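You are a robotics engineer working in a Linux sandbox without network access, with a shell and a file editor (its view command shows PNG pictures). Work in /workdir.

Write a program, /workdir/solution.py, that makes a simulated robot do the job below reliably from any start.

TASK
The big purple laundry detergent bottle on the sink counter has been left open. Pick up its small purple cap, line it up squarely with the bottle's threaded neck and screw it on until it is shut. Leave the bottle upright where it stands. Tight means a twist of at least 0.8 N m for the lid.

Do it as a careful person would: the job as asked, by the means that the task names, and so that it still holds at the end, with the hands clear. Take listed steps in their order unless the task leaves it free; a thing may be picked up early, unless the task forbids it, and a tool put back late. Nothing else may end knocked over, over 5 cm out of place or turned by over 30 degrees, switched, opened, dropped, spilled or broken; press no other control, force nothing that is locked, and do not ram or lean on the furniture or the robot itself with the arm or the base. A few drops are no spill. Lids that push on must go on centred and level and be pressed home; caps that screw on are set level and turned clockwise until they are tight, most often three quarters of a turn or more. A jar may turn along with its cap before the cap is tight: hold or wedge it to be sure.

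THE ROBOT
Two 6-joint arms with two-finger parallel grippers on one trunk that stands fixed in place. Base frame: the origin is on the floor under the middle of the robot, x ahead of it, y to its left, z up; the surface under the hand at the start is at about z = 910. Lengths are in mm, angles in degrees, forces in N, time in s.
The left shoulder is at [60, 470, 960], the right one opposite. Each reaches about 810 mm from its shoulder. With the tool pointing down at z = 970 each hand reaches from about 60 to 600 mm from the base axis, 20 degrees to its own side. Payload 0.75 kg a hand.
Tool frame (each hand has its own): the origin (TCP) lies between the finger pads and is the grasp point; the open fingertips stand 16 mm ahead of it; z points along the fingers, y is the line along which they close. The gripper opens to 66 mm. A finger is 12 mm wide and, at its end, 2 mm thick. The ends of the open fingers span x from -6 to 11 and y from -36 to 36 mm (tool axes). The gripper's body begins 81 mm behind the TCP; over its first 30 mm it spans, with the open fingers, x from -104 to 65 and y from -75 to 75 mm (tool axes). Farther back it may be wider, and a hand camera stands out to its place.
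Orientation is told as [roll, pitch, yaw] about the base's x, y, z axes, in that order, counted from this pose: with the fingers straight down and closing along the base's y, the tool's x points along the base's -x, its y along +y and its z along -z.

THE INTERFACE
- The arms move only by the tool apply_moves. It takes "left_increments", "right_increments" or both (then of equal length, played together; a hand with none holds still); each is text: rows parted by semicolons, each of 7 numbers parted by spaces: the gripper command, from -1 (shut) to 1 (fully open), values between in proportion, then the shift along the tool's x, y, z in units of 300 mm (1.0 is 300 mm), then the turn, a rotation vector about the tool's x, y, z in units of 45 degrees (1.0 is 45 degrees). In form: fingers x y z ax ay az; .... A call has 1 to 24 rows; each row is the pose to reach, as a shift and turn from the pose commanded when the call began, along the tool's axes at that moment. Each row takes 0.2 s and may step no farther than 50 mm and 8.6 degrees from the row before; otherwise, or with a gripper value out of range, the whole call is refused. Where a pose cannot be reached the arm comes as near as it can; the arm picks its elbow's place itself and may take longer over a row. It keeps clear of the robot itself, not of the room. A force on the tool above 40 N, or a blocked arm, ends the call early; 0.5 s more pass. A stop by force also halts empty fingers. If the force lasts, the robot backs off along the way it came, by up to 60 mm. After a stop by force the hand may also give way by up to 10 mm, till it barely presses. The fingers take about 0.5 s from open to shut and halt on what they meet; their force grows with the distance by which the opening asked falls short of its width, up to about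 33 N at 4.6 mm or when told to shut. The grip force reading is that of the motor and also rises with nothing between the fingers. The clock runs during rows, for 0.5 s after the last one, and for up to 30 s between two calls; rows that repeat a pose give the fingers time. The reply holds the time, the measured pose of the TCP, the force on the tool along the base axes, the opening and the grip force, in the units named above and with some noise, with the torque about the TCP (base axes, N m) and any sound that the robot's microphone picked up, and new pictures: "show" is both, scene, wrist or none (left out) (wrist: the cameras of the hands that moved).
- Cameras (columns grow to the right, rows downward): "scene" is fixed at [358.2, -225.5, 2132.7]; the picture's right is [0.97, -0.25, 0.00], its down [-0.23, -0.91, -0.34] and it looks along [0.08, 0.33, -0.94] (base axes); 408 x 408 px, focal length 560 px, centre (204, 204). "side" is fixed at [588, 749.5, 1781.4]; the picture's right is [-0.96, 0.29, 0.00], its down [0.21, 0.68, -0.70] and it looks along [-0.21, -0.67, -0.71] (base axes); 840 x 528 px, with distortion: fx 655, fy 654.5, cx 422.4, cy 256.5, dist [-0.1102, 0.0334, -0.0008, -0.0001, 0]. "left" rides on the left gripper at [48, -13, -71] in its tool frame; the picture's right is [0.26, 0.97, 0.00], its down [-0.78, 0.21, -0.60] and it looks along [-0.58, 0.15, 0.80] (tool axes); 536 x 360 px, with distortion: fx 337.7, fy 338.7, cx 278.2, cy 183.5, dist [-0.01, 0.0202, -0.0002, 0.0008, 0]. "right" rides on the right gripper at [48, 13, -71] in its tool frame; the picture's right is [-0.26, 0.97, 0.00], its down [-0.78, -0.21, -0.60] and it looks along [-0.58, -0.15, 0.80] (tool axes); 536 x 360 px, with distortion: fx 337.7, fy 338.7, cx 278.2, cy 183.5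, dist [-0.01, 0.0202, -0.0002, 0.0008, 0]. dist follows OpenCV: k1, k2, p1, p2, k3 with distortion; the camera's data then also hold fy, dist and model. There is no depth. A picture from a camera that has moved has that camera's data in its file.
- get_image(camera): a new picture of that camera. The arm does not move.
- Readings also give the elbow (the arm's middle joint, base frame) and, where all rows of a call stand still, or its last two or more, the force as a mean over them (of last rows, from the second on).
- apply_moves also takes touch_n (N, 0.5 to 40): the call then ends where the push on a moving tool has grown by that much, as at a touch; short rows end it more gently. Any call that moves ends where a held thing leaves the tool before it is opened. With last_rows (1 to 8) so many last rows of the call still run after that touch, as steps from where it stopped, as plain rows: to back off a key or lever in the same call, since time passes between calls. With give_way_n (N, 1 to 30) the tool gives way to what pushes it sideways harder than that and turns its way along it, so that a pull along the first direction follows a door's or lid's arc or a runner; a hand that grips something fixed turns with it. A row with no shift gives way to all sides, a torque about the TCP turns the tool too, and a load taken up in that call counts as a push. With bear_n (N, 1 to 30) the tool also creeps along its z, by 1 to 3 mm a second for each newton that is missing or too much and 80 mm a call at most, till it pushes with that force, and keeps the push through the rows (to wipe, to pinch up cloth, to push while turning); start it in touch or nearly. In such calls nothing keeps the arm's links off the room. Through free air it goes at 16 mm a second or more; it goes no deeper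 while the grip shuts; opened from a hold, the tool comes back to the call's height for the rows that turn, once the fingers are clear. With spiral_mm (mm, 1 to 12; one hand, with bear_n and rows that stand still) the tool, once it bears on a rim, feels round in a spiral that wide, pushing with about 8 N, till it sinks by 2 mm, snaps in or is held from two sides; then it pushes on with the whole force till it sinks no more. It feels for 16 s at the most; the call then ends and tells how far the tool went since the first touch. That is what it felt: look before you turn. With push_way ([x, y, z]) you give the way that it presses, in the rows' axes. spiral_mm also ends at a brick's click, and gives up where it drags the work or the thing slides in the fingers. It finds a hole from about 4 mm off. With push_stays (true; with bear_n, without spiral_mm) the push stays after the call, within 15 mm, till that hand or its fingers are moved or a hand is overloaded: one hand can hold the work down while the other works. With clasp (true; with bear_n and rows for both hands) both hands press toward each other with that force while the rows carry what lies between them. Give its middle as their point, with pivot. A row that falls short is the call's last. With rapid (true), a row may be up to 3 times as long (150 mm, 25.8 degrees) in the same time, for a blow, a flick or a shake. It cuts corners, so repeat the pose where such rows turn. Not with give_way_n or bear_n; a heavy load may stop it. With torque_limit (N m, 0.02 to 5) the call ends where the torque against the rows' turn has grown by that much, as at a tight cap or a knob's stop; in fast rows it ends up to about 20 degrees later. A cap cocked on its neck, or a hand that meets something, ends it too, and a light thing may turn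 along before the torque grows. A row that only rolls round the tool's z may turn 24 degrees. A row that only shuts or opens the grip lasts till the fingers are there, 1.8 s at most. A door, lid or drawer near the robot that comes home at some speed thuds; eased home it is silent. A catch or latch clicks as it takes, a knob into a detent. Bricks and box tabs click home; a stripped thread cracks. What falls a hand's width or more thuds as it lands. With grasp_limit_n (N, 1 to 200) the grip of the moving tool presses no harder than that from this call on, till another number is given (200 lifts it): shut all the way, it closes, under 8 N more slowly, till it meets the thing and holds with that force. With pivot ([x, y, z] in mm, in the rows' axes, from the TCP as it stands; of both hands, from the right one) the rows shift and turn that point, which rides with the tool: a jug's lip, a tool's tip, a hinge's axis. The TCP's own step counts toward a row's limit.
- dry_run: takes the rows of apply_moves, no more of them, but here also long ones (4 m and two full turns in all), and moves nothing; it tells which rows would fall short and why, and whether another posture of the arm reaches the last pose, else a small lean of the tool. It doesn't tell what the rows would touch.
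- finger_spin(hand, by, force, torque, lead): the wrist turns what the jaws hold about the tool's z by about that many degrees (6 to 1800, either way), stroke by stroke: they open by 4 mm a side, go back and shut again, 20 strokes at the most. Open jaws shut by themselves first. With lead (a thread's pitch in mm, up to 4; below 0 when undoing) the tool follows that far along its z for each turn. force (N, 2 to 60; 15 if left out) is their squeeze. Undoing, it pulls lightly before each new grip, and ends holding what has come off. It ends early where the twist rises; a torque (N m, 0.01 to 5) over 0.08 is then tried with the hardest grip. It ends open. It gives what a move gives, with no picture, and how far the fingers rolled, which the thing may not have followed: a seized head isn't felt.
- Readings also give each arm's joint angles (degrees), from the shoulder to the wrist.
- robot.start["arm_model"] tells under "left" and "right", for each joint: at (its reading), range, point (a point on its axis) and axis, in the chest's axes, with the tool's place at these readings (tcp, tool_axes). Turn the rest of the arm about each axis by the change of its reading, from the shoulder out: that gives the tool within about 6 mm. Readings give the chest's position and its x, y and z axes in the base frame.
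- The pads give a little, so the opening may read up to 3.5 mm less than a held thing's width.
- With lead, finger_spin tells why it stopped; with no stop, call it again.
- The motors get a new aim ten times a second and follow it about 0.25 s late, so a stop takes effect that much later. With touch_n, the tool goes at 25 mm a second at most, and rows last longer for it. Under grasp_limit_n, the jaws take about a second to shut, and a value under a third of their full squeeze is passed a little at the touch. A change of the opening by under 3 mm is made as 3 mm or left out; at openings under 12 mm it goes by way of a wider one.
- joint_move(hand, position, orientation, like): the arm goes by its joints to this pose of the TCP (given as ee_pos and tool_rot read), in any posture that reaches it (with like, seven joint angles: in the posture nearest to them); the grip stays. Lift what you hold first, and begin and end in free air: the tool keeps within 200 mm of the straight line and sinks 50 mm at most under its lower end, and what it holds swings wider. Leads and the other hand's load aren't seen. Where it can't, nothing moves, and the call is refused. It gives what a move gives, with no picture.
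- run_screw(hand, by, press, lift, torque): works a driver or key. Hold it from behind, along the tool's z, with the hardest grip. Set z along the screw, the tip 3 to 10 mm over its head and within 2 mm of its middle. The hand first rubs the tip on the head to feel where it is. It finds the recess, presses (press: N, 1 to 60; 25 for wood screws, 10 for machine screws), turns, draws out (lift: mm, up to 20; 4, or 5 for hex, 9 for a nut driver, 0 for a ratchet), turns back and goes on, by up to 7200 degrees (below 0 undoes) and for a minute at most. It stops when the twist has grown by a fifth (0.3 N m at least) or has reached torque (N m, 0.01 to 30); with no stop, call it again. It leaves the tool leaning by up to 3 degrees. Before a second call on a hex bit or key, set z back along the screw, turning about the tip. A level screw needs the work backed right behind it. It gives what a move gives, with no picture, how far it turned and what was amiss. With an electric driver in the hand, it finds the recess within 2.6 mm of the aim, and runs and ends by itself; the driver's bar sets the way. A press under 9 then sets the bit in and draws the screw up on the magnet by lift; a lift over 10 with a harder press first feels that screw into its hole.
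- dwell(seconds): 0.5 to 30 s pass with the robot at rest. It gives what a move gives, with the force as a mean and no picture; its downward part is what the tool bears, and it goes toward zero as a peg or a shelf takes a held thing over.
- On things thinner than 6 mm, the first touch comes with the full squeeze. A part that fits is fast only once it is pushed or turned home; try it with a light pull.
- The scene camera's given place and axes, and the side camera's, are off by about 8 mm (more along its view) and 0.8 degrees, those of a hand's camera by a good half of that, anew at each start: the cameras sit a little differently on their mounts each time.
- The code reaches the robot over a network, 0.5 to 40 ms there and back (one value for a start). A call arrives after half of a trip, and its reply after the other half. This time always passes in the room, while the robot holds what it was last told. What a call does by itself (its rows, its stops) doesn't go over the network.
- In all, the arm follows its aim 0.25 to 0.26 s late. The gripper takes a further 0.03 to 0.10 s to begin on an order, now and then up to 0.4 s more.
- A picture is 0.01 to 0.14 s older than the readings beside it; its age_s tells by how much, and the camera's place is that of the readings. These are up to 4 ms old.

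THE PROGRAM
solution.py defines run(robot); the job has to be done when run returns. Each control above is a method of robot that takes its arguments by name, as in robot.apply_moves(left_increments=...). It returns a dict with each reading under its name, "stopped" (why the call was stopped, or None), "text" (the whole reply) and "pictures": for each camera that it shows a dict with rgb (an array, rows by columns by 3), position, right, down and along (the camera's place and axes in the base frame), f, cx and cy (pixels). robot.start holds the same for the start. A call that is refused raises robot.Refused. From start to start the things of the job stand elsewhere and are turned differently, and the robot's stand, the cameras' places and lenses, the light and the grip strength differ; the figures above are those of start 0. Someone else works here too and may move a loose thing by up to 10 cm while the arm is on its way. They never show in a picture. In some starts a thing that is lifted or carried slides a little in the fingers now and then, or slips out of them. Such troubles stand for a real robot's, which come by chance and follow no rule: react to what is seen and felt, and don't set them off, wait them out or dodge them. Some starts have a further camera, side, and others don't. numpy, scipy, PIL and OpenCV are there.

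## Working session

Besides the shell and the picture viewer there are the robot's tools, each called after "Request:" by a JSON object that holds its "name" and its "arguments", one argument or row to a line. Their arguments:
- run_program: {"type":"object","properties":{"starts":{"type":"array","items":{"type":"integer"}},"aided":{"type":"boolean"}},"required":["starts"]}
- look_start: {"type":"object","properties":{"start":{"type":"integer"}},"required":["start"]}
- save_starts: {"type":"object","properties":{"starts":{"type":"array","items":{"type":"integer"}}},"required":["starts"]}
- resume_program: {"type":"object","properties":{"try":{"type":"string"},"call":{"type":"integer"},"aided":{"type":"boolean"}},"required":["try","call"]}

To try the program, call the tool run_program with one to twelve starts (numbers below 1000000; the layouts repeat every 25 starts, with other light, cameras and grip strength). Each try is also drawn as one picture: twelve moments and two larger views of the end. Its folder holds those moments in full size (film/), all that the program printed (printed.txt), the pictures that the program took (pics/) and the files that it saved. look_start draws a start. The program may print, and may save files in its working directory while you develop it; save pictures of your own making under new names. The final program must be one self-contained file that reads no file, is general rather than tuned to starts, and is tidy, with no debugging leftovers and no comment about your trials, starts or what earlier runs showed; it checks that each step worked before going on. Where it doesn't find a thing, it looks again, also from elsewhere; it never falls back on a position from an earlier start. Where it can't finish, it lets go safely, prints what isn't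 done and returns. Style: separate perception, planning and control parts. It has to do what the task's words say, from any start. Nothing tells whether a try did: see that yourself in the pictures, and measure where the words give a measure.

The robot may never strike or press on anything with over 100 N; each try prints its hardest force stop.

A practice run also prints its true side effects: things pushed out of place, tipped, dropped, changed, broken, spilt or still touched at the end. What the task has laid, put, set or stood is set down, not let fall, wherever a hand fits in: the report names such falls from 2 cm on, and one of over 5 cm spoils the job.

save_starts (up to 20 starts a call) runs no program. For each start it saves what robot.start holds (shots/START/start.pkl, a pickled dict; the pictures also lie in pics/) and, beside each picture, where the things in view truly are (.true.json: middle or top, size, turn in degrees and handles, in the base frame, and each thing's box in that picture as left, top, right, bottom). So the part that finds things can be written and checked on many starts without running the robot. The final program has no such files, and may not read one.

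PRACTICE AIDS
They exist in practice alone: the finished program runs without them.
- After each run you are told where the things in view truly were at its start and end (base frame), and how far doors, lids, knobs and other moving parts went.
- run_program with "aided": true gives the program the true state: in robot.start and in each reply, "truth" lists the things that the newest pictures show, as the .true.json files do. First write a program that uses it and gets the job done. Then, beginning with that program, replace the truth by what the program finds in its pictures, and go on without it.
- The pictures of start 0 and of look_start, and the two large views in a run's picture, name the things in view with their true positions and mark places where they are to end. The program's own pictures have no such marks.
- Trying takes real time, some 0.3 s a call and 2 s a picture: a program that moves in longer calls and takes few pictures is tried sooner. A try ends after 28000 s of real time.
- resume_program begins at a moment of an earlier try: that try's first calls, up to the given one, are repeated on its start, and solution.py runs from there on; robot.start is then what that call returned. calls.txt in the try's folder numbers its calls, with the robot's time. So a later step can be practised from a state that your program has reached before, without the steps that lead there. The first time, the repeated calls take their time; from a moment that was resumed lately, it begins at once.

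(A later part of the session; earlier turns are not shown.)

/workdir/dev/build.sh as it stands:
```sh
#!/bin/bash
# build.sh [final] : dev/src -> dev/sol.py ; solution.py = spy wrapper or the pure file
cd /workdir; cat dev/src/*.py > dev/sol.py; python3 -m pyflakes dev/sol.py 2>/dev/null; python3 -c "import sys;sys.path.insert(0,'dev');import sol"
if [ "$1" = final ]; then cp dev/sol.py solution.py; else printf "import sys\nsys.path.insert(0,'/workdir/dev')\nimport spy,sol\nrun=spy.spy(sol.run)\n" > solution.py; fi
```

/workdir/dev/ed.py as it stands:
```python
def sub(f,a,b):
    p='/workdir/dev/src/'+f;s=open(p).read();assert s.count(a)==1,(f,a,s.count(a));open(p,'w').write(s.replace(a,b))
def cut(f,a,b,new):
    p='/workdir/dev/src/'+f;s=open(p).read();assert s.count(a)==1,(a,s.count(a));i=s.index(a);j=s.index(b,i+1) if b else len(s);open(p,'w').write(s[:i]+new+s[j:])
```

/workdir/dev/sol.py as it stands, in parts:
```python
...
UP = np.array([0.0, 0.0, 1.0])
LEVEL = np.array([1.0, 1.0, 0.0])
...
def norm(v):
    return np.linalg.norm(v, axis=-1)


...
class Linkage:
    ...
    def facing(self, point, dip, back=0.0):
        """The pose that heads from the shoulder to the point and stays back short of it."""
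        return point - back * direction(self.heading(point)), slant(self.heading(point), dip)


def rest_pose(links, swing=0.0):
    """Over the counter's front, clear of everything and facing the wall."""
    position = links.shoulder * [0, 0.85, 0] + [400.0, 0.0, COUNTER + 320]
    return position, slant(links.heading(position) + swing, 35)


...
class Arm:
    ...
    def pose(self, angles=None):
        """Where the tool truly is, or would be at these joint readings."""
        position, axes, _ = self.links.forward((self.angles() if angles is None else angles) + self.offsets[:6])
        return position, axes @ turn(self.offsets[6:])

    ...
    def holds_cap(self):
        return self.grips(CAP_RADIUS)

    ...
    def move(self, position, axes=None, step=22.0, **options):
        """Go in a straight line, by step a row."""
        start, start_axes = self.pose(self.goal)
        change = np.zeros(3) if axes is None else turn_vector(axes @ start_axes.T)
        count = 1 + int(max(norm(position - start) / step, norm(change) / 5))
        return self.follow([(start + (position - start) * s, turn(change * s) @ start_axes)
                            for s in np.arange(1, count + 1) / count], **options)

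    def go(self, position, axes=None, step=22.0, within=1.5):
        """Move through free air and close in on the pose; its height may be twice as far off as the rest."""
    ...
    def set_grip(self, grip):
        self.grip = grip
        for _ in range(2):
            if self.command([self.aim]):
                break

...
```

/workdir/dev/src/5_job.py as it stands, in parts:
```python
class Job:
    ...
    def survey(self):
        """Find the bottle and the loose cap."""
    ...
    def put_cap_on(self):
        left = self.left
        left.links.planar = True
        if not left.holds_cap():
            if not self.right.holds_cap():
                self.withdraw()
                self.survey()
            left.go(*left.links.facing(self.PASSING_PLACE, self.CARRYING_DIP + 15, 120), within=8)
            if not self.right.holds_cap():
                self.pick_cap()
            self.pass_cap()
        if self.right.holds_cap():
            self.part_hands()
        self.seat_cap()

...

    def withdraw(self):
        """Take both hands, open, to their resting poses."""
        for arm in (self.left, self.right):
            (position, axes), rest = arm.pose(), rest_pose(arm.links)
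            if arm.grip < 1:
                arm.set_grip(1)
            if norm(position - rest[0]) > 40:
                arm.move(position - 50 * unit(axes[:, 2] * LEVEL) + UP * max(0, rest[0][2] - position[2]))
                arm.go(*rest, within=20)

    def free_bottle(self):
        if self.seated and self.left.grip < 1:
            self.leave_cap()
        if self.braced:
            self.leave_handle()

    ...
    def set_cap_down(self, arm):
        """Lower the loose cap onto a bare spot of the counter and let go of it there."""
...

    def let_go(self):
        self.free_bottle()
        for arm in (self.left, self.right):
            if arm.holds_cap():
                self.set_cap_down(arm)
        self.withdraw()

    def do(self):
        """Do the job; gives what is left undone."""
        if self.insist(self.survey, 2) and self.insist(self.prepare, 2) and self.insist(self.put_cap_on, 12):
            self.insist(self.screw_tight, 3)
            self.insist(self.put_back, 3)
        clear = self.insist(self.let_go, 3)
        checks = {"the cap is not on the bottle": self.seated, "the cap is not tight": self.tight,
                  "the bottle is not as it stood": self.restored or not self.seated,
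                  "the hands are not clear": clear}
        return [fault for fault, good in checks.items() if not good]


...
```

```bash
cd /workdir; cat dev/src/2_perception.py; cat dev/ed.py
```

```text
# -------------------------------------------------------------------------------------------- perception

class View:
    """A picture with its lens, placed at origin; the rows of axes are right, down and along."""

    def __init__(self, picture, white=(1.0, 1.0, 1.0)):
        self.rgb = picture["rgb"]
        self.lens = np.array([[picture["f"], 0, picture["cx"]],
                              [0, picture.get("fy", picture["f"]), picture["cy"]], [0, 0, 1.0]])
        self.dist = np.array(picture.get("dist", np.zeros(5)), float)
        self.origin = np.array(picture["position"], float)
        self.axes = Rotation.from_matrix([picture["right"], picture["down"], picture["along"]]).as_matrix()
        r, g, b = cv2.GaussianBlur((self.rgb / white).astype(np.float32), (0, 0), 0.8).transpose(2, 0, 1)
        self.bright = np.maximum(np.maximum(r, g), b)
        self.foreign = g - 0.5 * b + 0.25 * r
        self.warmth = (np.minimum(r, 1.5 * g) - b - 2 * np.maximum(g - r, 0)) / (r + b + 1)
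        self.purple = (b - g > 0.2 * b + 4) & (r - g > 0.06 * b) & (b > 0.85 * r)
        self.overhead = self.origin[2] > COUNTER + 600
        white = (self.warmth < 0.08) & (self.bright > np.median(self.bright))
        self.hiding = ((self.bright < 70) | (white & self.overhead)) & ~self.purple

    def project(self, points):
        c = (np.asarray(points) - self.origin) @ self.axes.T
        n = c[..., :2] / np.maximum(c[..., 2:], 1.0)
        x, y = n[..., 0], n[..., 1]
        k1, k2, p1, p2, k3 = self.dist
        s = np.minimum(x * x + y * y, 1.5)
        radial = 1 + s * (k1 + s * (k2 + s * k3))
        u = x * radial + 2 * p1 * x * y + p2 * (s + 2 * x * x)
        v = y * radial + p1 * (s + 2 * y * y) + 2 * p2 * x * y
        return np.stack([u, v], -1) * np.diag(self.lens)[:2] + self.lens[:2, 2]

    def rays(self, pixels):
        n = cv2.undistortPoints(np.asarray(pixels, float).reshape(-1, 1, 2), self.lens, self.dist)[:, 0]
        return unit(np.c_[n, np.ones(len(n))] @ self.axes)

    def inside(self, pixels, margin=3):
        return ((pixels >= margin) & (pixels <= np.array(self.rgb.shape[1::-1]) - 1 - margin)).all(-1)


def white_of(view):
    """The colour cast of a picture that shows mostly the white wall."""
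    colour = np.median(view.rgb[view.bright >= np.percentile(view.bright, 75)], 0) + 1
    return np.clip(colour / colour[1], 0.85, 1.15)


def sample(image, pixels):
    return map_coordinates(image.astype(np.float32, copy=False), [pixels[..., 1], pixels[..., 0]],
                           order=1, mode="nearest")


def opened(mask, size):
    return cv2.morphologyEx(mask.astype(np.uint8), cv2.MORPH_OPEN, np.ones((size, size)))


def find_edges(image, pixels, normals, reach):
    """Place and height of the steepest rise of the image along each normal."""
    steps = np.arange(-reach - 1, reach + 1.01, 0.5)
    values = sample(image, pixels[:, None] + steps[:, None] * normals[:, None])
    rise, steps = values[:, 4:] - values[:, :-4], steps[2:-2]
    peak = rise.max(1, keepdims=True)
    near = abs(steps - steps[rise.argmax(1)][:, None]) <= 3
    weight = np.clip(rise - 0.6 * peak, 0, None) * near + 1e-9
    return pixels + normals * ((weight * steps).sum(1) / weight.sum(1))[:, None], peak[:, 0]


def robust_step(jacobian, residual, scale, offset, spread):
    """Gauss-Newton step with soft outlier weights and a prior of the given spread."""
    weight = 1 / (1 + (residual / scale) ** 2) ** 2
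    prior = 1 / np.asarray(spread, float) ** 2
    hessian = jacobian.T @ (jacobian * weight[:, None]) + np.diag(prior)
    return -np.linalg.solve(hessian, jacobian.T @ (weight * residual) + prior * offset), hessian


def finger_outline(side, gap):
    """Points on the edges of one fingertip (tool frame), and a point a little further along each edge."""
    y = side * gap / 2
    low, high = np.array([7.0, y, 16.4]), np.array([-2.55, y, 16.35])
    edges = [(low, high, np.linspace(0.3, 0.7, 8)),
             (low + [0.6, side, 0], np.array([13.6, y + side * 14.4, -14.0]), np.linspace(0.1, 0.8, 12)),
             (high, np.array([-7.5, y, -14.0]), np.linspace(0.1, 0.8, 12))]
    return [np.vstack([a + (t[:, None] + d) * (b - a) for a, b, t in edges]) for d in (0.0, 0.01)]


def fit_mount(view, origin, axes, gap):
    """True place and axes of a hand camera in the tool frame, from the outlines of the open fingers."""
    outlines = [finger_outline(side, gap) for side in (-1, 1)]
    points, ahead = (np.vstack(part) for part in zip(*outlines))
    middles = np.c_[np.full(len(points), 3.0), np.sign(points[:, 1]) * gap / 2, np.zeros(len(points))]

    def edges_at(x):
        view.origin, view.axes = origin + x[:3], axes @ turn(x[3:]).T
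        pixels = view.project(points)
        normals = unit(view.project(ahead) - pixels)[:, ::-1] * [1, -1]
        return pixels, normals * np.sign(((pixels - view.project(middles)) * normals).sum(1))[:, None]

    soft = np.minimum(cv2.GaussianBlur(view.bright, (0, 0), 2), 130)
    normals = edges_at(np.zeros(6))[1]
    shifts = np.mgrid[-14:15:1.5, -12:13:1.5, -14:15:1.5].reshape(3, -1).T
    pixels = view.project(points - shifts[:, None])
    contrast = (sample(soft, pixels + 4 * normals) - sample(soft, pixels - 4 * normals)).mean(1)
    x = np.r_[shifts[contrast.argmax()], 0.0, 0.0, 0.0]
    for reach in (8, 8, 6, 4, 4, 3, 3):
        pixels, normals = edges_at(x)
        found, rise = find_edges(view.bright, pixels, normals, reach)
        residual = ((pixels - found) * normals).sum(1)
        jacobian = np.array([((edges_at(x + d)[0] - pixels) * normals).sum(1) / 0.01 for d in np.eye(6) * 0.01]).T
        use = (rise > 10) & view.inside(found)
        x = x + robust_step(jacobian[use], residual[use], reach / 2, x, [4] * 3 + [0.15] * 3)[0]
    edges_at(x)
    return view.origin, view.axes, np.mean(use & (abs(residual) < 1.5))


def level_correction(view, spread=3.0):
    """Turn that brings the room's straight edges in the picture onto the base axes, and its covariance."""
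    found = cv2.createLineSegmentDetector().detect(cv2.cvtColor(view.rgb, cv2.COLOR_RGB2GRAY))[0]
    ends = np.zeros((0, 2, 2)) if found is None else found.reshape(-1, 2, 2)
    near = cv2.dilate((view.purple | (cv2.medianBlur(view.rgb.max(2), 9) < 60)).astype(np.uint8), np.ones((7, 7)))
    length = norm(ends[:, 0] - ends[:, 1])
    keep = (length > 14) & (sample(near, ends.mean(1)) < 0.5)
    if keep.sum() < 4:
        return np.zeros(3), np.eye(3) * spread ** 2
    a, b, length = view.rays(ends[keep, 0]), view.rays(ends[keep, 1]), length[keep]
    planes, middles, rows = unit(np.cross(a, b)), unit(a + b), np.arange(len(a))
    trust = np.sqrt(np.minimum(length, 60) ** 1.5 / 300) / 0.5
    x = np.zeros(3)
    for scale in (6, 4, 3, 2, 1.5, 1, 1, 0.8, 0.8, 0.8):
        normals = planes @ turn(x).T
        lever = np.sqrt(np.clip(1 - (middles @ turn(x).T) ** 2, 0.05, 1))
        axis = abs(normals / lever).argmin(1)
        gain = trust / lever[rows, axis]
        step, hessian = robust_step(np.cross(normals, np.eye(3)[axis]) * gain[:, None],
                                    np.degrees(normals[rows, axis]) * gain, scale * trust, x, [spread] * 3)
        x = x + step
    return x, np.linalg.inv(hessian)


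def ring_points(top, axis, rings):
    return np.vstack([circle(top - depth * axis, axis, radius) for depth, radius in rings])


def outline_of(corners, rings, count=120):
    """Weights that turn a round thing's projected corners into even points on its outline, and the normals.

    The lower edge belongs to the outline only for the loose cap. The neck's short sides get extra points.
    """
    a = cv2.convexHull(corners.astype(np.float32), returnPoints=False)[:, 0]
    b = np.roll(a, -1)
    if rings is not CAP_RINGS:
        keep = np.minimum(a, b) < len(corners) - len(corners) // len(rings)
        a, b = a[keep], b[keep]
    length = norm(corners[b] - corners[a])
    if rings is NECK_RINGS:
        length = length * np.where(np.maximum(a, b) >= len(corners) // 2, 4, 1)
    along = np.linspace(0, length.sum(), count + 2)[1:-1]
    edge = np.searchsorted(np.cumsum(length), along)
    share = (np.cumsum(length)[edge] - along) / length[edge]
    weights = np.zeros((count, len(corners)))
    weights[np.arange(count), a[edge]], weights[np.arange(count), b[edge]] = share, 1 - share
    normals = unit(corners[b[edge]] - corners[a[edge]])[:, ::-1] * [1, -1]
    outward = np.sign(((weights @ corners - corners.mean(0)) * normals).sum(1))
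    return weights, normals * outward[:, None]


def search_cylinder(view, guess, rings, span):
    """The place within span of the guess where the outline best parts purple from the rest."""
    corners = view.project(ring_points(guess.top, guess.axis, rings))
    weights, normals = outline_of(corners, rings, 60)
    middle, distance = view.project(guess.top), norm(guess.top - view.origin)
    per_mm = view.lens[0, 0] / distance
    steps = np.arange(-span, span + 0.1, 1.5) * per_mm
    shifts = np.stack(np.meshgrid(steps, steps), -1).reshape(-1, 2)
    band = max(1.5, 1.8 * per_mm) * normals
    best = -np.inf, guess.top
    for farther in np.linspace(-1, 1, 7) * min(span, 0.25 * distance):
        pixels = middle + (weights @ corners - middle) * distance / (distance + farther) + shifts[:, None]
        contrast = (sample(view.purple, pixels - band) - sample(view.purple, pixels + band)) * view.inside(pixels)
        score = contrast.mean(1) - 0.05 * np.hypot(norm(shifts) / per_mm, farther) / span
        if score.max() > best[0]:
            best = score.max(), view.origin + (distance + farther) * view.rays(middle + shifts[score.argmax()])[0]
    return Cylinder(best[1], guess.axis)


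def fit_cylinder(view, guess, rings, tilt_spread=0.01, spread=20.0):
    """Fit a purple round thing's outline to the picture's edges, from a close guess."""
    def corners_at(x):
        return view.project(ring_points(guess.top + x[:3], unit(guess.axis + np.r_[np.radians(x[3:]), 0]), rings))

    x = np.zeros(5)
    per_mm = view.lens[0, 0] / norm(guess.top - view.origin)
    for reach in np.geomspace(max(3 * per_mm, 3), 3, 6).tolist() + [3, 3]:
        weights, normals = outline_of(corners_at(x), rings)
        pixels = weights @ corners_at(x)
        found, rise = find_edges(view.foreign, pixels, normals, reach)
        within = np.max([sample(view.purple, found - depth * normals) for depth in (3, 2 * per_mm, 4 * per_mm)], 0)
        use = view.inside(found, 4) & (rise > 12) & (within > 0.5) & (sample(view.purple, found + 4 * normals) < 0.5)
        if use.sum() < 10:
            return Cylinder(guess.top, guess.axis)
        residual = ((pixels - found) * normals).sum(1)[use]
        jacobian = np.array([((weights @ corners_at(x + d) - pixels) * normals).sum(1)[use] / 0.01
                             for d in np.eye(5) * 0.01]).T
        x = x + robust_step(jacobian, residual, reach / 2, x, [spread] * 3 + [tilt_spread] * 2)[0]
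    return Cylinder(guess.top + x[:3], unit(guess.axis + np.r_[np.radians(x[3:]), 0]),
                    np.sum(abs(residual) < 1.5) / len(pixels))


def locate_cylinder(view, guess, rings, span, tilt_spread=0.01):
    if (guess.top - view.origin) @ view.axes[2] < 40:
        return Cylinder(guess.top, guess.axis)
    return fit_cylinder(view, search_cylinder(view, guess, rings, span), rings, tilt_spread)


def bottle_parts():
    """The bottle as convex clouds of points; the last one is the seated cap."""
    t = np.linspace(0, 2 * np.pi, 24, endpoint=False)
    body = [np.c_[np.minimum(middle + length * np.cos(t), cut), width * np.sin(t), np.full(24, height)]
            for height, middle, length, width, cut in BODY_SECTIONS]
    ball = np.vstack([circle(np.zeros(3), axis, HANDLE_RADIUS, 8) for axis in np.eye(3)])
    handle = [ball + [x, 0, z] for x, z in HANDLE_LINE]
    cap = [circle(UP * (SEATED_TOP - depth), UP, CAP_RADIUS, 24) for depth in (0, CAP_HEIGHT)]
    return np.array([np.vstack(pair) for chain in (body, handle, cap) for pair in zip(chain, chain[1:])])


BOTTLE_PARTS = bottle_parts()


def silhouette(view, foot, yaw, capped=False):
    parts = (BOTTLE_PARTS if capped else BOTTLE_PARTS[:-1]) @ turn(UP * yaw).T + foot
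    mask = np.zeros(view.purple.shape, np.uint8)
    for pixels in np.round(np.clip(view.project(parts), -2000, 2000) * 8).astype(np.int32):
        cv2.fillConvexPoly(mask, cv2.convexHull(pixels), 1, cv2.LINE_8, 3)
    return mask


def climb(score, x, steps):
    """Walk uphill by the given steps, either way; gives the score and the place."""
    best, better = score(x), True
    while better:
        better = False
        for step in np.vstack([steps, -steps]):
            value = score(x + step)
            if value > best:
                best, x, better = value, x + step, True
    return best, x


def fit_bottle(views, foot, yaws, capped=False):
    """The yaw whose silhouette best covers the purple in all views, and the place seen in the first.

    Each view may see the bottle at a place of its own. What the dark arms hide, or from above
    a white cupboard, counts for nothing.
    """
    scores, feet = np.zeros((len(views), len(yaws))), np.zeros((len(views), len(yaws), 3))
    for k, view in enumerate(views):
        weight = np.where(view.purple, 1.0, np.where(view.hiding, 0.0, -0.6)).astype(np.float32)
        ahead = heading_of(foot - view.origin)
        steps = np.array([direction(ahead + 90), 2 * direction(ahead), UP])
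        steps = steps[:2] if view.overhead else steps
        area, x = max(1, silhouette(view, foot, 0.0, capped).sum()), foot
        for i, yaw in enumerate(yaws):
            for size in (8, 4, 2, 1) if i == 0 else (2, 1):
                scores[k, i], x = climb(lambda p: weight[silhouette(view, p, yaw, capped) > 0].sum() / area,
                                        x, size * steps)
            feet[k, i] = x
    best = scores.sum(0).argmax()
    covered = silhouette(views[0], feet[0, best], yaws[best], capped) > 0
    match = (covered & views[0].purple).sum() / max(1, (covered & ~views[0].hiding).sum())
    return Bottle(feet[0, best], wrap(yaws[best]), match)


def purple_patches(view, mask, height):
    """Area and place of each patch of the mask if it lay at that height, the largest first."""
    stats, middles = cv2.connectedComponentsWithStats(opened(mask, 3))[2:]
    patches = []
    for area, middle in zip(stats[1:, cv2.CC_STAT_AREA], middles[1:]):
        ray = view.rays(middle)[0]
        if ray[2] < -0.1:
            distance = (height - view.origin[2]) / ray[2]
            patches.append((area * (distance / view.lens[0, 0]) ** 2, view.origin + distance * ray))
    return sorted(patches, key=lambda patch: -patch[0])


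def find_bottle(view):
    """The open bottle anywhere in the picture, or None."""
    patches = purple_patches(view, view.purple, COUNTER + 150)
    if not patches or patches[0][0] < 4000:
        return None
    bottle = fit_bottle([view], patches[0][1] - 150 * UP, np.arange(0, 360, 15))
    return bottle if bottle.match > 0.4 else None


def find_cap(view, bottle, guesses=()):
    """The cap standing on the counter, anywhere in the picture or near one of the guesses, or None."""
    taken = cv2.dilate(silhouette(view, bottle.foot, bottle.yaw), np.ones((5, 5))) > 0
    places = [place + UP * CAP_HEIGHT / 2 for mask in (view.purple, view.purple & ~taken)
              for area, place in purple_patches(view, mask, COUNTER + CAP_HEIGHT / 2) if 900 < area < 7000]
    best = Cylinder(np.zeros(3))
    for place in [*guesses, *places[:6]]:
        cap = locate_cylinder(view, Cylinder(place), CAP_RINGS, 25)
        if cap.seen > best.seen:
            best = cap
        if best.seen > 0.7:
            break
    if best.seen < 0.35:
        return None
    sight = best.top - view.origin
    if norm(sight) > 400:
        best.top = view.origin + sight * (COUNTER + CAP_HEIGHT - view.origin[2]) / sight[2]
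    return best


def clutter_around(view, bottle):
    """Points on the counter round the bottle where something other than bare wood lies.

    Such things are taken to be convex where the bottle or a white wall cupboard hides them.
    """
    points = bottle.foot + np.stack(np.meshgrid(*[np.arange(-240.0, 241, 5)] * 2, [0.0]), -1)[:, :, 0]
    pixels = view.project(points)
    taken = cv2.dilate(silhouette(view, bottle.foot, bottle.yaw) | view.purple, np.ones((9, 9)))
    hidden = (sample(taken, pixels) > 0) | ~view.inside(pixels)
    if hidden.all():
        return np.zeros((0, 3))
    warmth, bright = sample(view.warmth, pixels), sample(view.bright, pixels)
    bare = warmth >= 0.6 * np.percentile(warmth[~hidden], 75)
    white = ~bare & (bright > 0.95 * np.median(bright[bare]))
    hidden |= cv2.dilate(opened(white, 7), np.ones((7, 7))) > 0
    clutter = opened(~bare & ~hidden, 3)
    for contour in cv2.findContours(clutter, cv2.RETR_EXTERNAL, cv2.CHAIN_APPROX_SIMPLE)[0]:
        clutter |= cv2.fillConvexPoly(np.zeros_like(clutter), cv2.convexHull(contour), 1) & hidden
    return points[clutter > 0]


def sub(f,a,b):
    p='/workdir/dev/src/'+f;s=open(p).read();assert s.count(a)==1,(f,a,s.count(a));open(p,'w').write(s.replace(a,b))
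def cut(f,a,b,new):
    p='/workdir/dev/src/'+f;s=open(p).read();assert s.count(a)==1,(a,s.count(a));i=s.index(a);j=s.index(b,i+1) if b else len(s);open(p,'w').write(s[:i]+new+s[j:])
```

View /workdir/start0/pics/000_side.png

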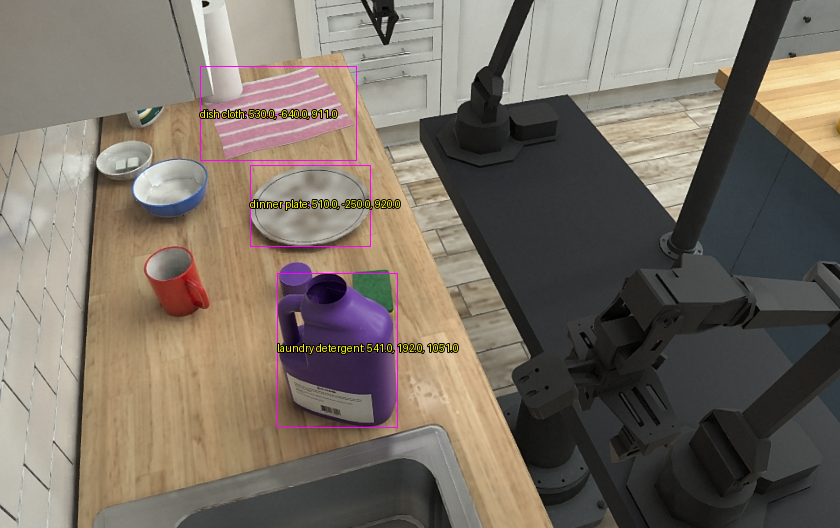

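```bash
cd /workdir; cp -r dev/src dev/src_v4; python3 - <<'E'
import sys;sys.path.insert(0,'dev')
from ed import *
cut('5_job.py','    def withdraw(self):','    def free_bottle(self):','''    def retreat(self, arm):
        """Take the hand up and back, then to its resting pose."""
        position, rest = arm.pose()[0], rest_pose(arm.links)
        if norm(position - rest[0]) > 40:
            arm.move(*arm.links.facing(position * LEVEL + UP * max(position[2] + 15, rest[0][2]), 35, 50))
            arm.go(*rest, within=20)

    def withdraw(self, *arms):
        for arm in arms:
            if arm.grip < 1:
                arm.set_grip(1)
            self.retreat(arm)

''')
sub('5_job.py','''                self.withdraw()
                self.survey()''','''                self.withdraw(left, self.right)
                self.survey()''')
cut('5_job.py','    def let_go(self):','    def do(self):','''    def let_go(self):
        """Clear the hands; the one that still has the loose cap sets it down once the other is out of its way."""
        self.free_bottle()
        other, last = (self.left, self.right) if self.right.holds_cap() else (self.right, self.left)
        self.withdraw(other)
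        if last.holds_cap():
            self.retreat(last)
            self.set_cap_down(last)
        self.withdraw(last)

''')
E
bash dev/build.sh final; wc solution.py; awk 'length>120' solution.py | head
```

```text
 1291  7088 60503 solution.py
```

Request:
{"name": "run_program", "arguments": {
  "starts": [222,223,224,200,204,210,217,213,202,206,219,211]
}}

```text
start 222: the program ran to its end; ended at 444 s after 283 calls; force stops 0; side effects: none; picture: runs/036_start222/film.png
truly, at the start (base frame, mm): laundry detergent middle [532.0, 204.0, 1051.0], turned 26.0 degrees; dish cloth middle [480.0, -640.0, 911.0], its own corners [[659.0, -767.0, 911.0], [610.0, -471.0, 911.0], [309.0, -515.0, 911.0], [361.0, -814.0, 911.0]], 100% lying open; dinner plate middle [460.0, -250.0, 920.0], turned 90.0 degrees; kitchen roll middle [600.0, -760.0, 1026.0], turned 90.0 degrees; tap spout middle [739.0, 545.0, 1182.0], turned to 0.0 degrees (shut 0.0, open 60.0)
truly, at the end (base frame, mm): laundry detergent middle [532.0, 201.0, 1051.0], turned 27.0 degrees; lid middle [532.0, 201.0, 1177.0], turned -134.0 degrees; dinner plate middle [460.0, -250.0, 920.0], turned 90.0 degrees; tap spout middle [739.0, 545.0, 1182.0], turned to 0.0 degrees (shut 0.0, open 60.0); dish cloth middle [480.0, -640.0, 911.0], its own corners [[659.0, -767.0, 911.0], [610.0, -471.0, 911.0], [309.0, -515.0, 911.0], [361.0, -814.0, 911.0]], 100% lying open; cereal bowl middle [720.0, -350.0, 941.0], turned 90.0 degrees
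truly, parts that move: tap spout turns from 0 (shut) to 60 (open) degrees: 0 at the start, 0 to 0 on the way, 0 at the end; dishwasher program dial turns from 0 (shut) to 240 (open) degrees: 0 at the start, 0 to 0 on the way, 0 at the end; tap lever turns from 0 (shut) to 40 (open) degrees: 0 at the start, 0 to 0 on the way, 0 at the end; candles drawer slides from 0 (shut) to 95 (open) mm: -0 at the start, -0 to -0 on the way, -0 at the end
The cap is screwed on tight.

start 223: the program ran to its end; ended at 374 s after 242 calls; force stops 0; side effects: none; picture: runs/036_start223/film.png
truly, at the start (base frame, mm): laundry detergent middle [587.0, 133.0, 1051.0], turned -59.0 degrees; dinner plate middle [460.0, -300.0, 920.0], turned 90.0 degrees; dish cloth middle [480.0, -690.0, 911.0], its own corners [[659.0, -817.0, 911.0], [610.0, -521.0, 911.0], [309.0, -565.0, 911.0], [361.0, -864.0, 911.0]], 100% lying open; tap spout middle [739.0, 495.0, 1182.0], turned to 0.0 degrees (shut 0.0, open 60.0)
truly, at the end (base frame, mm): laundry detergent middle [582.0, 125.0, 1051.0], turned -61.0 degrees; dinner plate middle [460.0, -300.0, 920.0], turned 90.0 degrees; lid middle [582.0, 125.0, 1177.0], turned -144.0 degrees; tap spout middle [739.0, 495.0, 1182.0], turned to 0.0 degrees (shut 0.0, open 60.0); cereal bowl middle [720.0, -400.0, 941.0], turned 90.0 degrees; dish cloth middle [480.0, -690.0, 911.0], its own corners [[659.0, -817.0, 911.0], [610.0, -521.0, 911.0], [309.0, -565.0, 911.0], [361.0, -864.0, 911.0]], 100% lying open
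truly, parts that move: tap spout turns from 0 (shut) to 60 (open) degrees: 0 at the start, 0 to 0 on the way, 0 at the end; dishwasher program dial turns from 0 (shut) to 240 (open) degrees: 0 at the start, 0 to 0 on the way, 0 at the end; candles drawer slides from 0 (shut) to 95 (open) mm: 0 at the start, 0 to 0 on the way, 0 at the end; bouillon drawer slides from 0 (shut) to 95 (open) mm: 0 at the start, 0 to 0 on the way, 0 at the end; tap lever turns from 0 (shut) to 40 (open) degrees: 0 at the start, 0 to 0 on the way, 0 at the end
The cap is screwed on tight.

start 224: the program ran to its end; ended at 465 s after 286 calls; force stops 0; side effects: none; picture: runs/036_start224/film.png
truly, at the start (base frame, mm): laundry detergent middle [660.0, 189.0, 1051.0], turned 149.0 degrees; dish cloth middle [480.0, -590.0, 911.0], its own corners [[659.0, -717.0, 911.0], [610.0, -421.0, 911.0], [309.0, -465.0, 911.0], [361.0, -764.0, 911.0]], 100% lying open; dinner plate middle [460.0, -200.0, 920.0], turned 90.0 degrees; kitchen roll middle [600.0, -710.0, 1026.0], turned 90.0 degrees
truly, at the end (base frame, mm): laundry detergent middle [659.0, 190.0, 1051.0], turned 148.0 degrees; lid middle [659.0, 190.0, 1177.0], turned -137.0 degrees; dish cloth middle [480.0, -590.0, 911.0], its own corners [[659.0, -717.0, 911.0], [610.0, -421.0, 911.0], [309.0, -465.0, 911.0], [361.0, -764.0, 911.0]], 100% lying open; dinner plate middle [460.0, -200.0, 920.0], turned 90.0 degrees; tap spout middle [739.0, 595.0, 1182.0], turned to 0.0 degrees (shut 0.0, open 60.0); kitchen roll middle [600.0, -710.0, 1026.0], turned 90.0 degrees; cereal bowl middle [720.0, -300.0, 941.0], turned 90.0 degrees; sponge middle [400.0, 70.0, 926.0]
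truly, parts that move: tap spout turns from 0 (shut) to 60 (open) degrees: 0 at the start, 0 to 0 on the way, 0 at the end; dishwasher program dial turns from 0 (shut) to 240 (open) degrees: 0 at the start, 0 to 0 on the way, 0 at the end; candles drawer slides from 0 (shut) to 95 (open) mm: -0 at the start, -0 to -0 on the way, -0 at the end; ginger drawer slides from 0 (shut) to 95 (open) mm: 0 at the start, 0 to 0 on the way, 0 at the end; tap lever turns from 0 (shut) to 40 (open) degrees: 0 at the start, 0 to 0 on the way, 0 at the end
The cap is screwed on tight.

start 200: the program ran to its end; ended at 374 s after 237 calls; force stops 0; side effects: none; picture: runs/036_start200/film.png
truly, at the start (base frame, mm): laundry detergent middle [541.0, 192.0, 1051.0], turned -33.0 degrees; dish cloth middle [530.0, -640.0, 911.0], its own corners [[709.0, -767.0, 911.0], [660.0, -471.0, 911.0], [359.0, -515.0, 911.0], [411.0, -814.0, 911.0]], 100% lying open; dinner plate middle [510.0, -250.0, 920.0], turned 90.0 degrees
truly, at the end (base frame, mm): laundry detergent middle [540.0, 194.0, 1051.0], turned -35.0 degrees; lid middle [540.0, 194.0, 1177.0], turned -136.0 degrees; dinner plate middle [510.0, -250.0, 920.0], turned 90.0 degrees; dish cloth middle [530.0, -640.0, 911.0], its own corners [[709.0, -767.0, 911.0], [660.0, -471.0, 911.0], [359.0, -515.0, 911.0], [411.0, -814.0, 911.0]], 100% lying open; tap spout middle [789.0, 545.0, 1182.0], turned to 0.0 degrees (shut 0.0, open 60.0)
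truly, parts that move: tap spout turns from 0 (shut) to 60 (open) degrees: 0 at the start, 0 to 0 on the way, 0 at the end; dishwasher program dial turns from 0 (shut) to 240 (open) degrees: 0 at the start, 0 to 0 on the way, 0 at the end; candles drawer slides from 0 (shut) to 95 (open) mm: 0 at the start, 0 to 0 on the way, 0 at the end
The cap is screwed on tight.

start 204: the program ran to its end; ended at 251 s after 195 calls; force stops 0; side effects: none; picture: runs/036_start204/film.png
truly, at the start (base frame, mm): laundry detergent middle [667.0, 181.0, 1051.0], turned 128.0 degrees; dish cloth middle [530.0, -590.0, 911.0], its own corners [[709.0, -717.0, 911.0], [660.0, -421.0, 911.0], [359.0, -465.0, 911.0], [411.0, -764.0, 911.0]], 100% lying open; dinner plate middle [510.0, -200.0, 920.0], turned 90.0 degrees; kitchen roll middle [650.0, -710.0, 1026.0], turned 90.0 degrees
truly, at the end (base frame, mm): laundry detergent middle [667.0, 181.0, 1051.0], turned 128.0 degrees; dinner plate middle [510.0, -200.0, 920.0], turned 90.0 degrees; dish cloth middle [530.0, -590.0, 911.0], its own corners [[709.0, -717.0, 911.0], [660.0, -421.0, 911.0], [359.0, -465.0, 911.0], [411.0, -764.0, 911.0]], 100% lying open; tap spout middle [789.0, 595.0, 1182.0], turned to 0.0 degrees (shut 0.0, open 60.0); kitchen roll middle [650.0, -710.0, 1026.0], turned 90.0 degrees; sponge middle [450.0, 70.0, 926.0]
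truly, parts that move: tap spout turns from 0 (shut) to 60 (open) degrees: 0 at the start, 0 to 0 on the way, 0 at the end; dishwasher program dial turns from 0 (shut) to 240 (open) degrees: 0 at the start, 0 to 0 on the way, 0 at the end; candles drawer slides from 0 (shut) to 95 (open) mm: -0 at the start, -0 to -0 on the way, -0 at the end; ginger drawer slides from 0 (shut) to 95 (open) mm: 0 at the start, 0 to 0 on the way, 0 at the end
Trouble: the neck is not to be seen.
Trouble: the neck is not to be seen.
Trouble: the neck is not to be seen.
Trouble: the neck is not to be seen.
Trouble: the neck is not to be seen.
Trouble: the neck is not to be seen.
Trouble: the neck is not to be seen.
Trouble: the neck is not to be seen.
Trouble: the neck is not to be seen.
Trouble: the neck is not to be seen.
Trouble: the neck is not to be seen.
Trouble: the neck is not to be seen.
Not done: the cap is not on the bottle; the cap is not tight.

start 210: the program ran to its end; ended at 386 s after 264 calls; force stops 0; side effects: none; picture: runs/036_start210/film.png
truly, at the start (base frame, mm): laundry detergent middle [620.0, 150.0, 1051.0], turned -118.0 degrees; dish cloth middle [480.0, -640.0, 911.0], its own corners [[659.0, -767.0, 911.0], [610.0, -471.0, 911.0], [309.0, -515.0, 911.0], [361.0, -814.0, 911.0]], 100% lying open; dinner plate middle [460.0, -250.0, 920.0], turned 90.0 degrees; dishwasher start button middle [289.0, -390.0, 771.0], slid to -0.0 (shut 0.0, open 2.0); kitchen roll middle [600.0, -760.0, 1026.0], turned 90.0 degrees; tap spout middle [739.0, 545.0, 1182.0], turned to 0.0 degrees (shut 0.0, open 60.0)
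truly, at the end (base frame, mm): laundry detergent middle [621.0, 149.0, 1051.0], turned -121.0 degrees; lid middle [621.0, 149.0, 1177.0], turned -155.0 degrees; dinner plate middle [460.0, -250.0, 920.0], turned 90.0 degrees; tap spout middle [739.0, 545.0, 1182.0], turned to 0.0 degrees (shut 0.0, open 60.0); dish cloth middle [480.0, -640.0, 911.0], its own corners [[659.0, -767.0, 911.0], [610.0, -471.0, 911.0], [309.0, -515.0, 911.0], [361.0, -814.0, 911.0]], 100% lying open; cereal bowl middle [720.0, -350.0, 941.0], turned 90.0 degrees
truly, parts that move: dishwasher start button slides from 0 (shut) to 2 (open) mm: -0 at the start, -0 to -0 on the way, -0 at the end; tap spout turns from 0 (shut) to 60 (open) degrees: 0 at the start, 0 to 0 on the way, 0 at the end; dishwasher program dial turns from 0 (shut) to 240 (open) degrees: 0 at the start, 0 to 0 on the way, 0 at the end; dishwasher power button slides from 0 (shut) to 2 (open) mm: -0 at the start, -0 to -0 on the way, -0 at the end; candles drawer slides from 0 (shut) to 95 (open) mm: 0 at the start, 0 to 0 on the way, 0 at the end; ginger drawer slides from 0 (shut) to 95 (open) mm: 0 at the start, 0 to 0 on the way, 0 at the end; tap lever turns from 0 (shut) to 40 (open) degrees: 0 at the start, 0 to 0 on the way, 0 at the end
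The cap is screwed on tight.

start 217: the program ran to its end; ended at 530 s after 343 calls; force stops 3, the hardest at 40 N; side effects: none; picture: runs/036_start217/film.png
truly, at the start (base frame, mm): laundry detergent middle [637.0, 208.0, 1051.0], turned 2.0 degrees; dish cloth middle [480.0, -640.0, 911.0], its own corners [[659.0, -767.0, 911.0], [610.0, -471.0, 911.0], [309.0, -515.0, 911.0], [361.0, -814.0, 911.0]], 100% lying open; dinner plate middle [460.0, -250.0, 920.0], turned 90.0 degrees; kitchen roll middle [600.0, -760.0, 1026.0], turned 90.0 degrees
truly, at the end (base frame, mm): laundry detergent middle [637.0, 208.0, 1051.0], turned 4.0 degrees; lid middle [637.0, 208.0, 1177.0], turned -128.0 degrees; dinner plate middle [460.0, -250.0, 920.0], turned 90.0 degrees; dish cloth middle [480.0, -640.0, 911.0], its own corners [[659.0, -767.0, 911.0], [610.0, -471.0, 911.0], [309.0, -515.0, 911.0], [361.0, -814.0, 911.0]], 100% lying open; cereal bowl middle [720.0, -350.0, 941.0], turned 90.0 degrees
truly, parts that move: tap spout turns from 0 (shut) to 60 (open) degrees: 0 at the start, 0 to 0 on the way, 0 at the end; candles drawer slides from 0 (shut) to 95 (open) mm: -0 at the start, -0 to -0 on the way, -0 at the end; bouillon drawer slides from 0 (shut) to 95 (open) mm: 0 at the start, 0 to 0 on the way, 0 at the end; ginger drawer slides from 0 (shut) to 95 (open) mm: 0 at the start, 0 to 0 on the way, 0 at the end; tap lever turns from 0 (shut) to 40 (open) degrees: 0 at the start, 0 to 0 on the way, 0 at the end
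The cap is screwed on tight.

start 213: the program ran to its end; ended at 417 s after 276 calls; force stops 0; side effects: none; picture: runs/036_start213/film.png
truly, at the start (base frame, mm): laundry detergent middle [568.0, 209.0, 1051.0], turned -37.0 degrees; dish cloth middle [480.0, -640.0, 911.0], its own corners [[659.0, -767.0, 911.0], [610.0, -471.0, 911.0], [309.0, -515.0, 911.0], [361.0, -814.0, 911.0]], 100% lying open; dinner plate middle [460.0, -250.0, 920.0], turned 90.0 degrees; dishwasher start button middle [289.0, -390.0, 771.0], slid to -0.0 (shut 0.0, open 2.0); kitchen roll middle [600.0, -760.0, 1026.0], turned 90.0 degrees; tap spout middle [739.0, 545.0, 1182.0], turned to 0.0 degrees (shut 0.0, open 60.0)
truly, at the end (base frame, mm): laundry detergent middle [567.0, 208.0, 1051.0], turned -40.0 degrees; lid middle [567.0, 208.0, 1177.0], turned -141.0 degrees; dinner plate middle [460.0, -250.0, 920.0], turned 90.0 degrees; tap spout middle [739.0, 545.0, 1182.0], turned to 0.0 degrees (shut 0.0, open 60.0); dish cloth middle [480.0, -640.0, 911.0], its own corners [[659.0, -767.0, 911.0], [610.0, -471.0, 911.0], [309.0, -515.0, 911.0], [361.0, -814.0, 911.0]], 100% lying open; cereal bowl middle [720.0, -350.0, 941.0], turned 90.0 degrees
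truly, parts that move: dishwasher start button slides from 0 (shut) to 2 (open) mm: -0 at the start, -0 to -0 on the way, -0 at the end; tap spout turns from 0 (shut) to 60 (open) degrees: 0 at the start, 0 to 0 on the way, 0 at the end; dishwasher program dial turns from 0 (shut) to 240 (open) degrees: 0 at the start, 0 to 0 on the way, 0 at the end; dishwasher power button slides from 0 (shut) to 2 (open) mm: -0 at the start, -0 to -0 on the way, -0 at the end; candles drawer slides from 0 (shut) to 95 (open) mm: 0 at the start, 0 to 0 on the way, 0 at the end; tap lever turns from 0 (shut) to 40 (open) degrees: 0 at the start, 0 to 0 on the way, 0 at the end; bouillon drawer slides from 0 (shut) to 95 (open) mm: 0 at the start, 0 to 0 on the way, 0 at the end; ginger drawer slides from 0 (shut) to 95 (open) mm: 0 at the start, 0 to 0 on the way, 0 at the end
The cap is screwed on tight.

start 202: the program ran to its end; ended at 399 s after 255 calls; force stops 0; side effects: none; picture: runs/036_start202/film.png
truly, at the start (base frame, mm): laundry detergent middle [416.0, 144.0, 1051.0], turned -33.0 degrees; dinner plate middle [460.0, -300.0, 920.0], turned 90.0 degrees; dish cloth middle [480.0, -690.0, 911.0], its own corners [[659.0, -817.0, 911.0], [610.0, -521.0, 911.0], [309.0, -565.0, 911.0], [361.0, -864.0, 911.0]], 100% lying open; tap spout middle [739.0, 495.0, 1182.0], turned to 0.0 degrees (shut 0.0, open 60.0)
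truly, at the end (base frame, mm): laundry detergent middle [415.0, 145.0, 1051.0], turned -34.0 degrees; lid middle [415.0, 145.0, 1177.0], turned -141.0 degrees; dinner plate middle [460.0, -300.0, 920.0], turned 90.0 degrees; tap spout middle [739.0, 495.0, 1182.0], turned to 0.0 degrees (shut 0.0, open 60.0); cereal bowl middle [720.0, -400.0, 941.0], turned 90.0 degrees; dish cloth middle [480.0, -690.0, 911.0], its own corners [[659.0, -817.0, 911.0], [610.0, -521.0, 911.0], [309.0, -565.0, 911.0], [361.0, -864.0, 911.0]], 100% lying open
truly, parts that move: tap spout turns from 0 (shut) to 60 (open) degrees: 0 at the start, 0 to 0 on the way, 0 at the end; dishwasher program dial turns from 0 (shut) to 240 (open) degrees: 0 at the start, 0 to 0 on the way, 0 at the end
Trouble: the cap did not go over the neck.
The cap is screwed on tight.

start 206: the program ran to its end; ended at 439 s after 275 calls; force stops 0; side effects: none; picture: runs/036_start206/film.png
truly, at the start (base frame, mm): laundry detergent middle [637.0, 147.0, 1051.0], turned 117.0 degrees; dinner plate middle [460.0, -300.0, 920.0], turned 90.0 degrees; dish cloth middle [480.0, -690.0, 911.0], its own corners [[659.0, -817.0, 911.0], [610.0, -521.0, 911.0], [309.0, -565.0, 911.0], [361.0, -864.0, 911.0]], 100% lying open; tap spout middle [739.0, 495.0, 1182.0], turned to 0.0 degrees (shut 0.0, open 60.0)
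truly, at the end (base frame, mm): laundry detergent middle [636.0, 145.0, 1051.0], turned 118.0 degrees; dinner plate middle [460.0, -300.0, 920.0], turned 90.0 degrees; lid middle [636.0, 145.0, 1177.0], turned -130.0 degrees; tap spout middle [739.0, 495.0, 1182.0], turned to 0.0 degrees (shut 0.0, open 60.0); cereal bowl middle [720.0, -400.0, 941.0], turned 90.0 degrees; dish cloth middle [480.0, -690.0, 911.0], its own corners [[659.0, -817.0, 911.0], [610.0, -521.0, 911.0], [309.0, -565.0, 911.0], [361.0, -864.0, 911.0]], 100% lying open
truly, parts that move: tap spout turns from 0 (shut) to 60 (open) degrees: 0 at the start, 0 to 0 on the way, 0 at the end; candles drawer slides from 0 (shut) to 95 (open) mm: 0 at the start, 0 to 0 on the way, 0 at the end; tap lever turns from 0 (shut) to 40 (open) degrees: 0 at the start, 0 to 0 on the way, 0 at the end; bouillon drawer slides from 0 (shut) to 95 (open) mm: 0 at the start, 0 to 0 on the way, 0 at the end
The cap is screwed on tight.

start 219: the program ran to its end; ended at 449 s after 286 calls; force stops 0; side effects: none; picture: runs/036_start219/film.png
truly, at the start (base frame, mm): laundry detergent middle [587.0, 225.0, 1052.0], turned -13.0 degrees; dish cloth middle [480.0, -640.0, 911.0], its own corners [[659.0, -767.0, 911.0], [610.0, -471.0, 911.0], [309.0, -515.0, 911.0], [361.0, -814.0, 911.0]], 100% lying open; dinner plate middle [460.0, -250.0, 920.0], turned 90.0 degrees; kitchen roll middle [600.0, -760.0, 1026.0], turned 90.0 degrees; tap spout middle [739.0, 545.0, 1182.0], turned to 0.0 degrees (shut 0.0, open 60.0)
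truly, at the end (base frame, mm): laundry detergent middle [588.0, 223.0, 1051.0], turned -17.0 degrees; lid middle [588.0, 223.0, 1177.0], turned -139.0 degrees; dinner plate middle [460.0, -250.0, 920.0], turned 90.0 degrees; tap spout middle [739.0, 545.0, 1182.0], turned to 0.0 degrees (shut 0.0, open 60.0); dish cloth middle [480.0, -640.0, 911.0], its own corners [[659.0, -767.0, 911.0], [610.0, -471.0, 911.0], [309.0, -515.0, 911.0], [361.0, -814.0, 911.0]], 100% lying open; cereal bowl middle [720.0, -350.0, 941.0], turned 90.0 degrees
truly, parts that move: tap spout turns from 0 (shut) to 60 (open) degrees: 0 at the start, 0 to 0 on the way, 0 at the end; dishwasher program dial turns from 0 (shut) to 240 (open) degrees: 0 at the start, 0 to 0 on the way, 0 at the end; dishwasher power button slides from 0 (shut) to 2 (open) mm: -0 at the start, -0 to -0 on the way, -0 at the end; candles drawer slides from 0 (shut) to 95 (open) mm: 0 at the start, 0 to 0 on the way, 0 at the end; tap lever turns from 0 (shut) to 40 (open) degrees: 0 at the start, 0 to 0 on the way, 0 at the end; bouillon drawer slides from 0 (shut) to 95 (open) mm: 0 at the start, 0 to 0 on the way, 0 at the end; ginger drawer slides from 0 (shut) to 95 (open) mm: 0 at the start, 0 to 0 on the way, 0 at the end
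Trouble: the cap did not go over the neck.
The cap is screwed on tight.

start 211: the program ran to its end; ended at 438 s after 288 calls; force stops 0; side effects: none; picture: runs/036_start211/film.png
truly, at the start (base frame, mm): laundry detergent middle [469.0, 0.0, 1051.0], turned -56.0 degrees; dinner plate middle [460.0, -450.0, 920.0], turned 90.0 degrees; lid middle [520.0, -250.0, 930.0], turned 90.0 degrees; sponge middle [400.0, -180.0, 926.0]; dishwasher program dial middle [280.0, -310.0, 777.0], turned to 0.0 degrees (shut 0.0, open 240.0)
truly, at the end (base frame, mm): laundry detergent middle [467.0, 0.0, 1052.0], turned -57.0 degrees; dinner plate middle [460.0, -450.0, 920.0], turned 90.0 degrees; tap spout middle [739.0, 345.0, 1182.0], turned to 0.0 degrees (shut 0.0, open 60.0); sponge middle [400.0, -180.0, 926.0]; lid middle [467.0, 0.0, 1177.0], turned -136.0 degrees; mug middle [708.0, -266.0, 958.0], turned 130.0 degrees
truly, parts that move: dishwasher program dial turns from 0 (shut) to 240 (open) degrees: 0 at the start, 0 to 0 on the way, 0 at the end; tap spout turns from 0 (shut) to 60 (open) degrees: 0 at the start, 0 to 0 on the way, 0 at the end; candles drawer slides from 0 (shut) to 95 (open) mm: -0 at the start, -0 to -0 on the way, -0 at the end
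The cap is screwed on tight.
```

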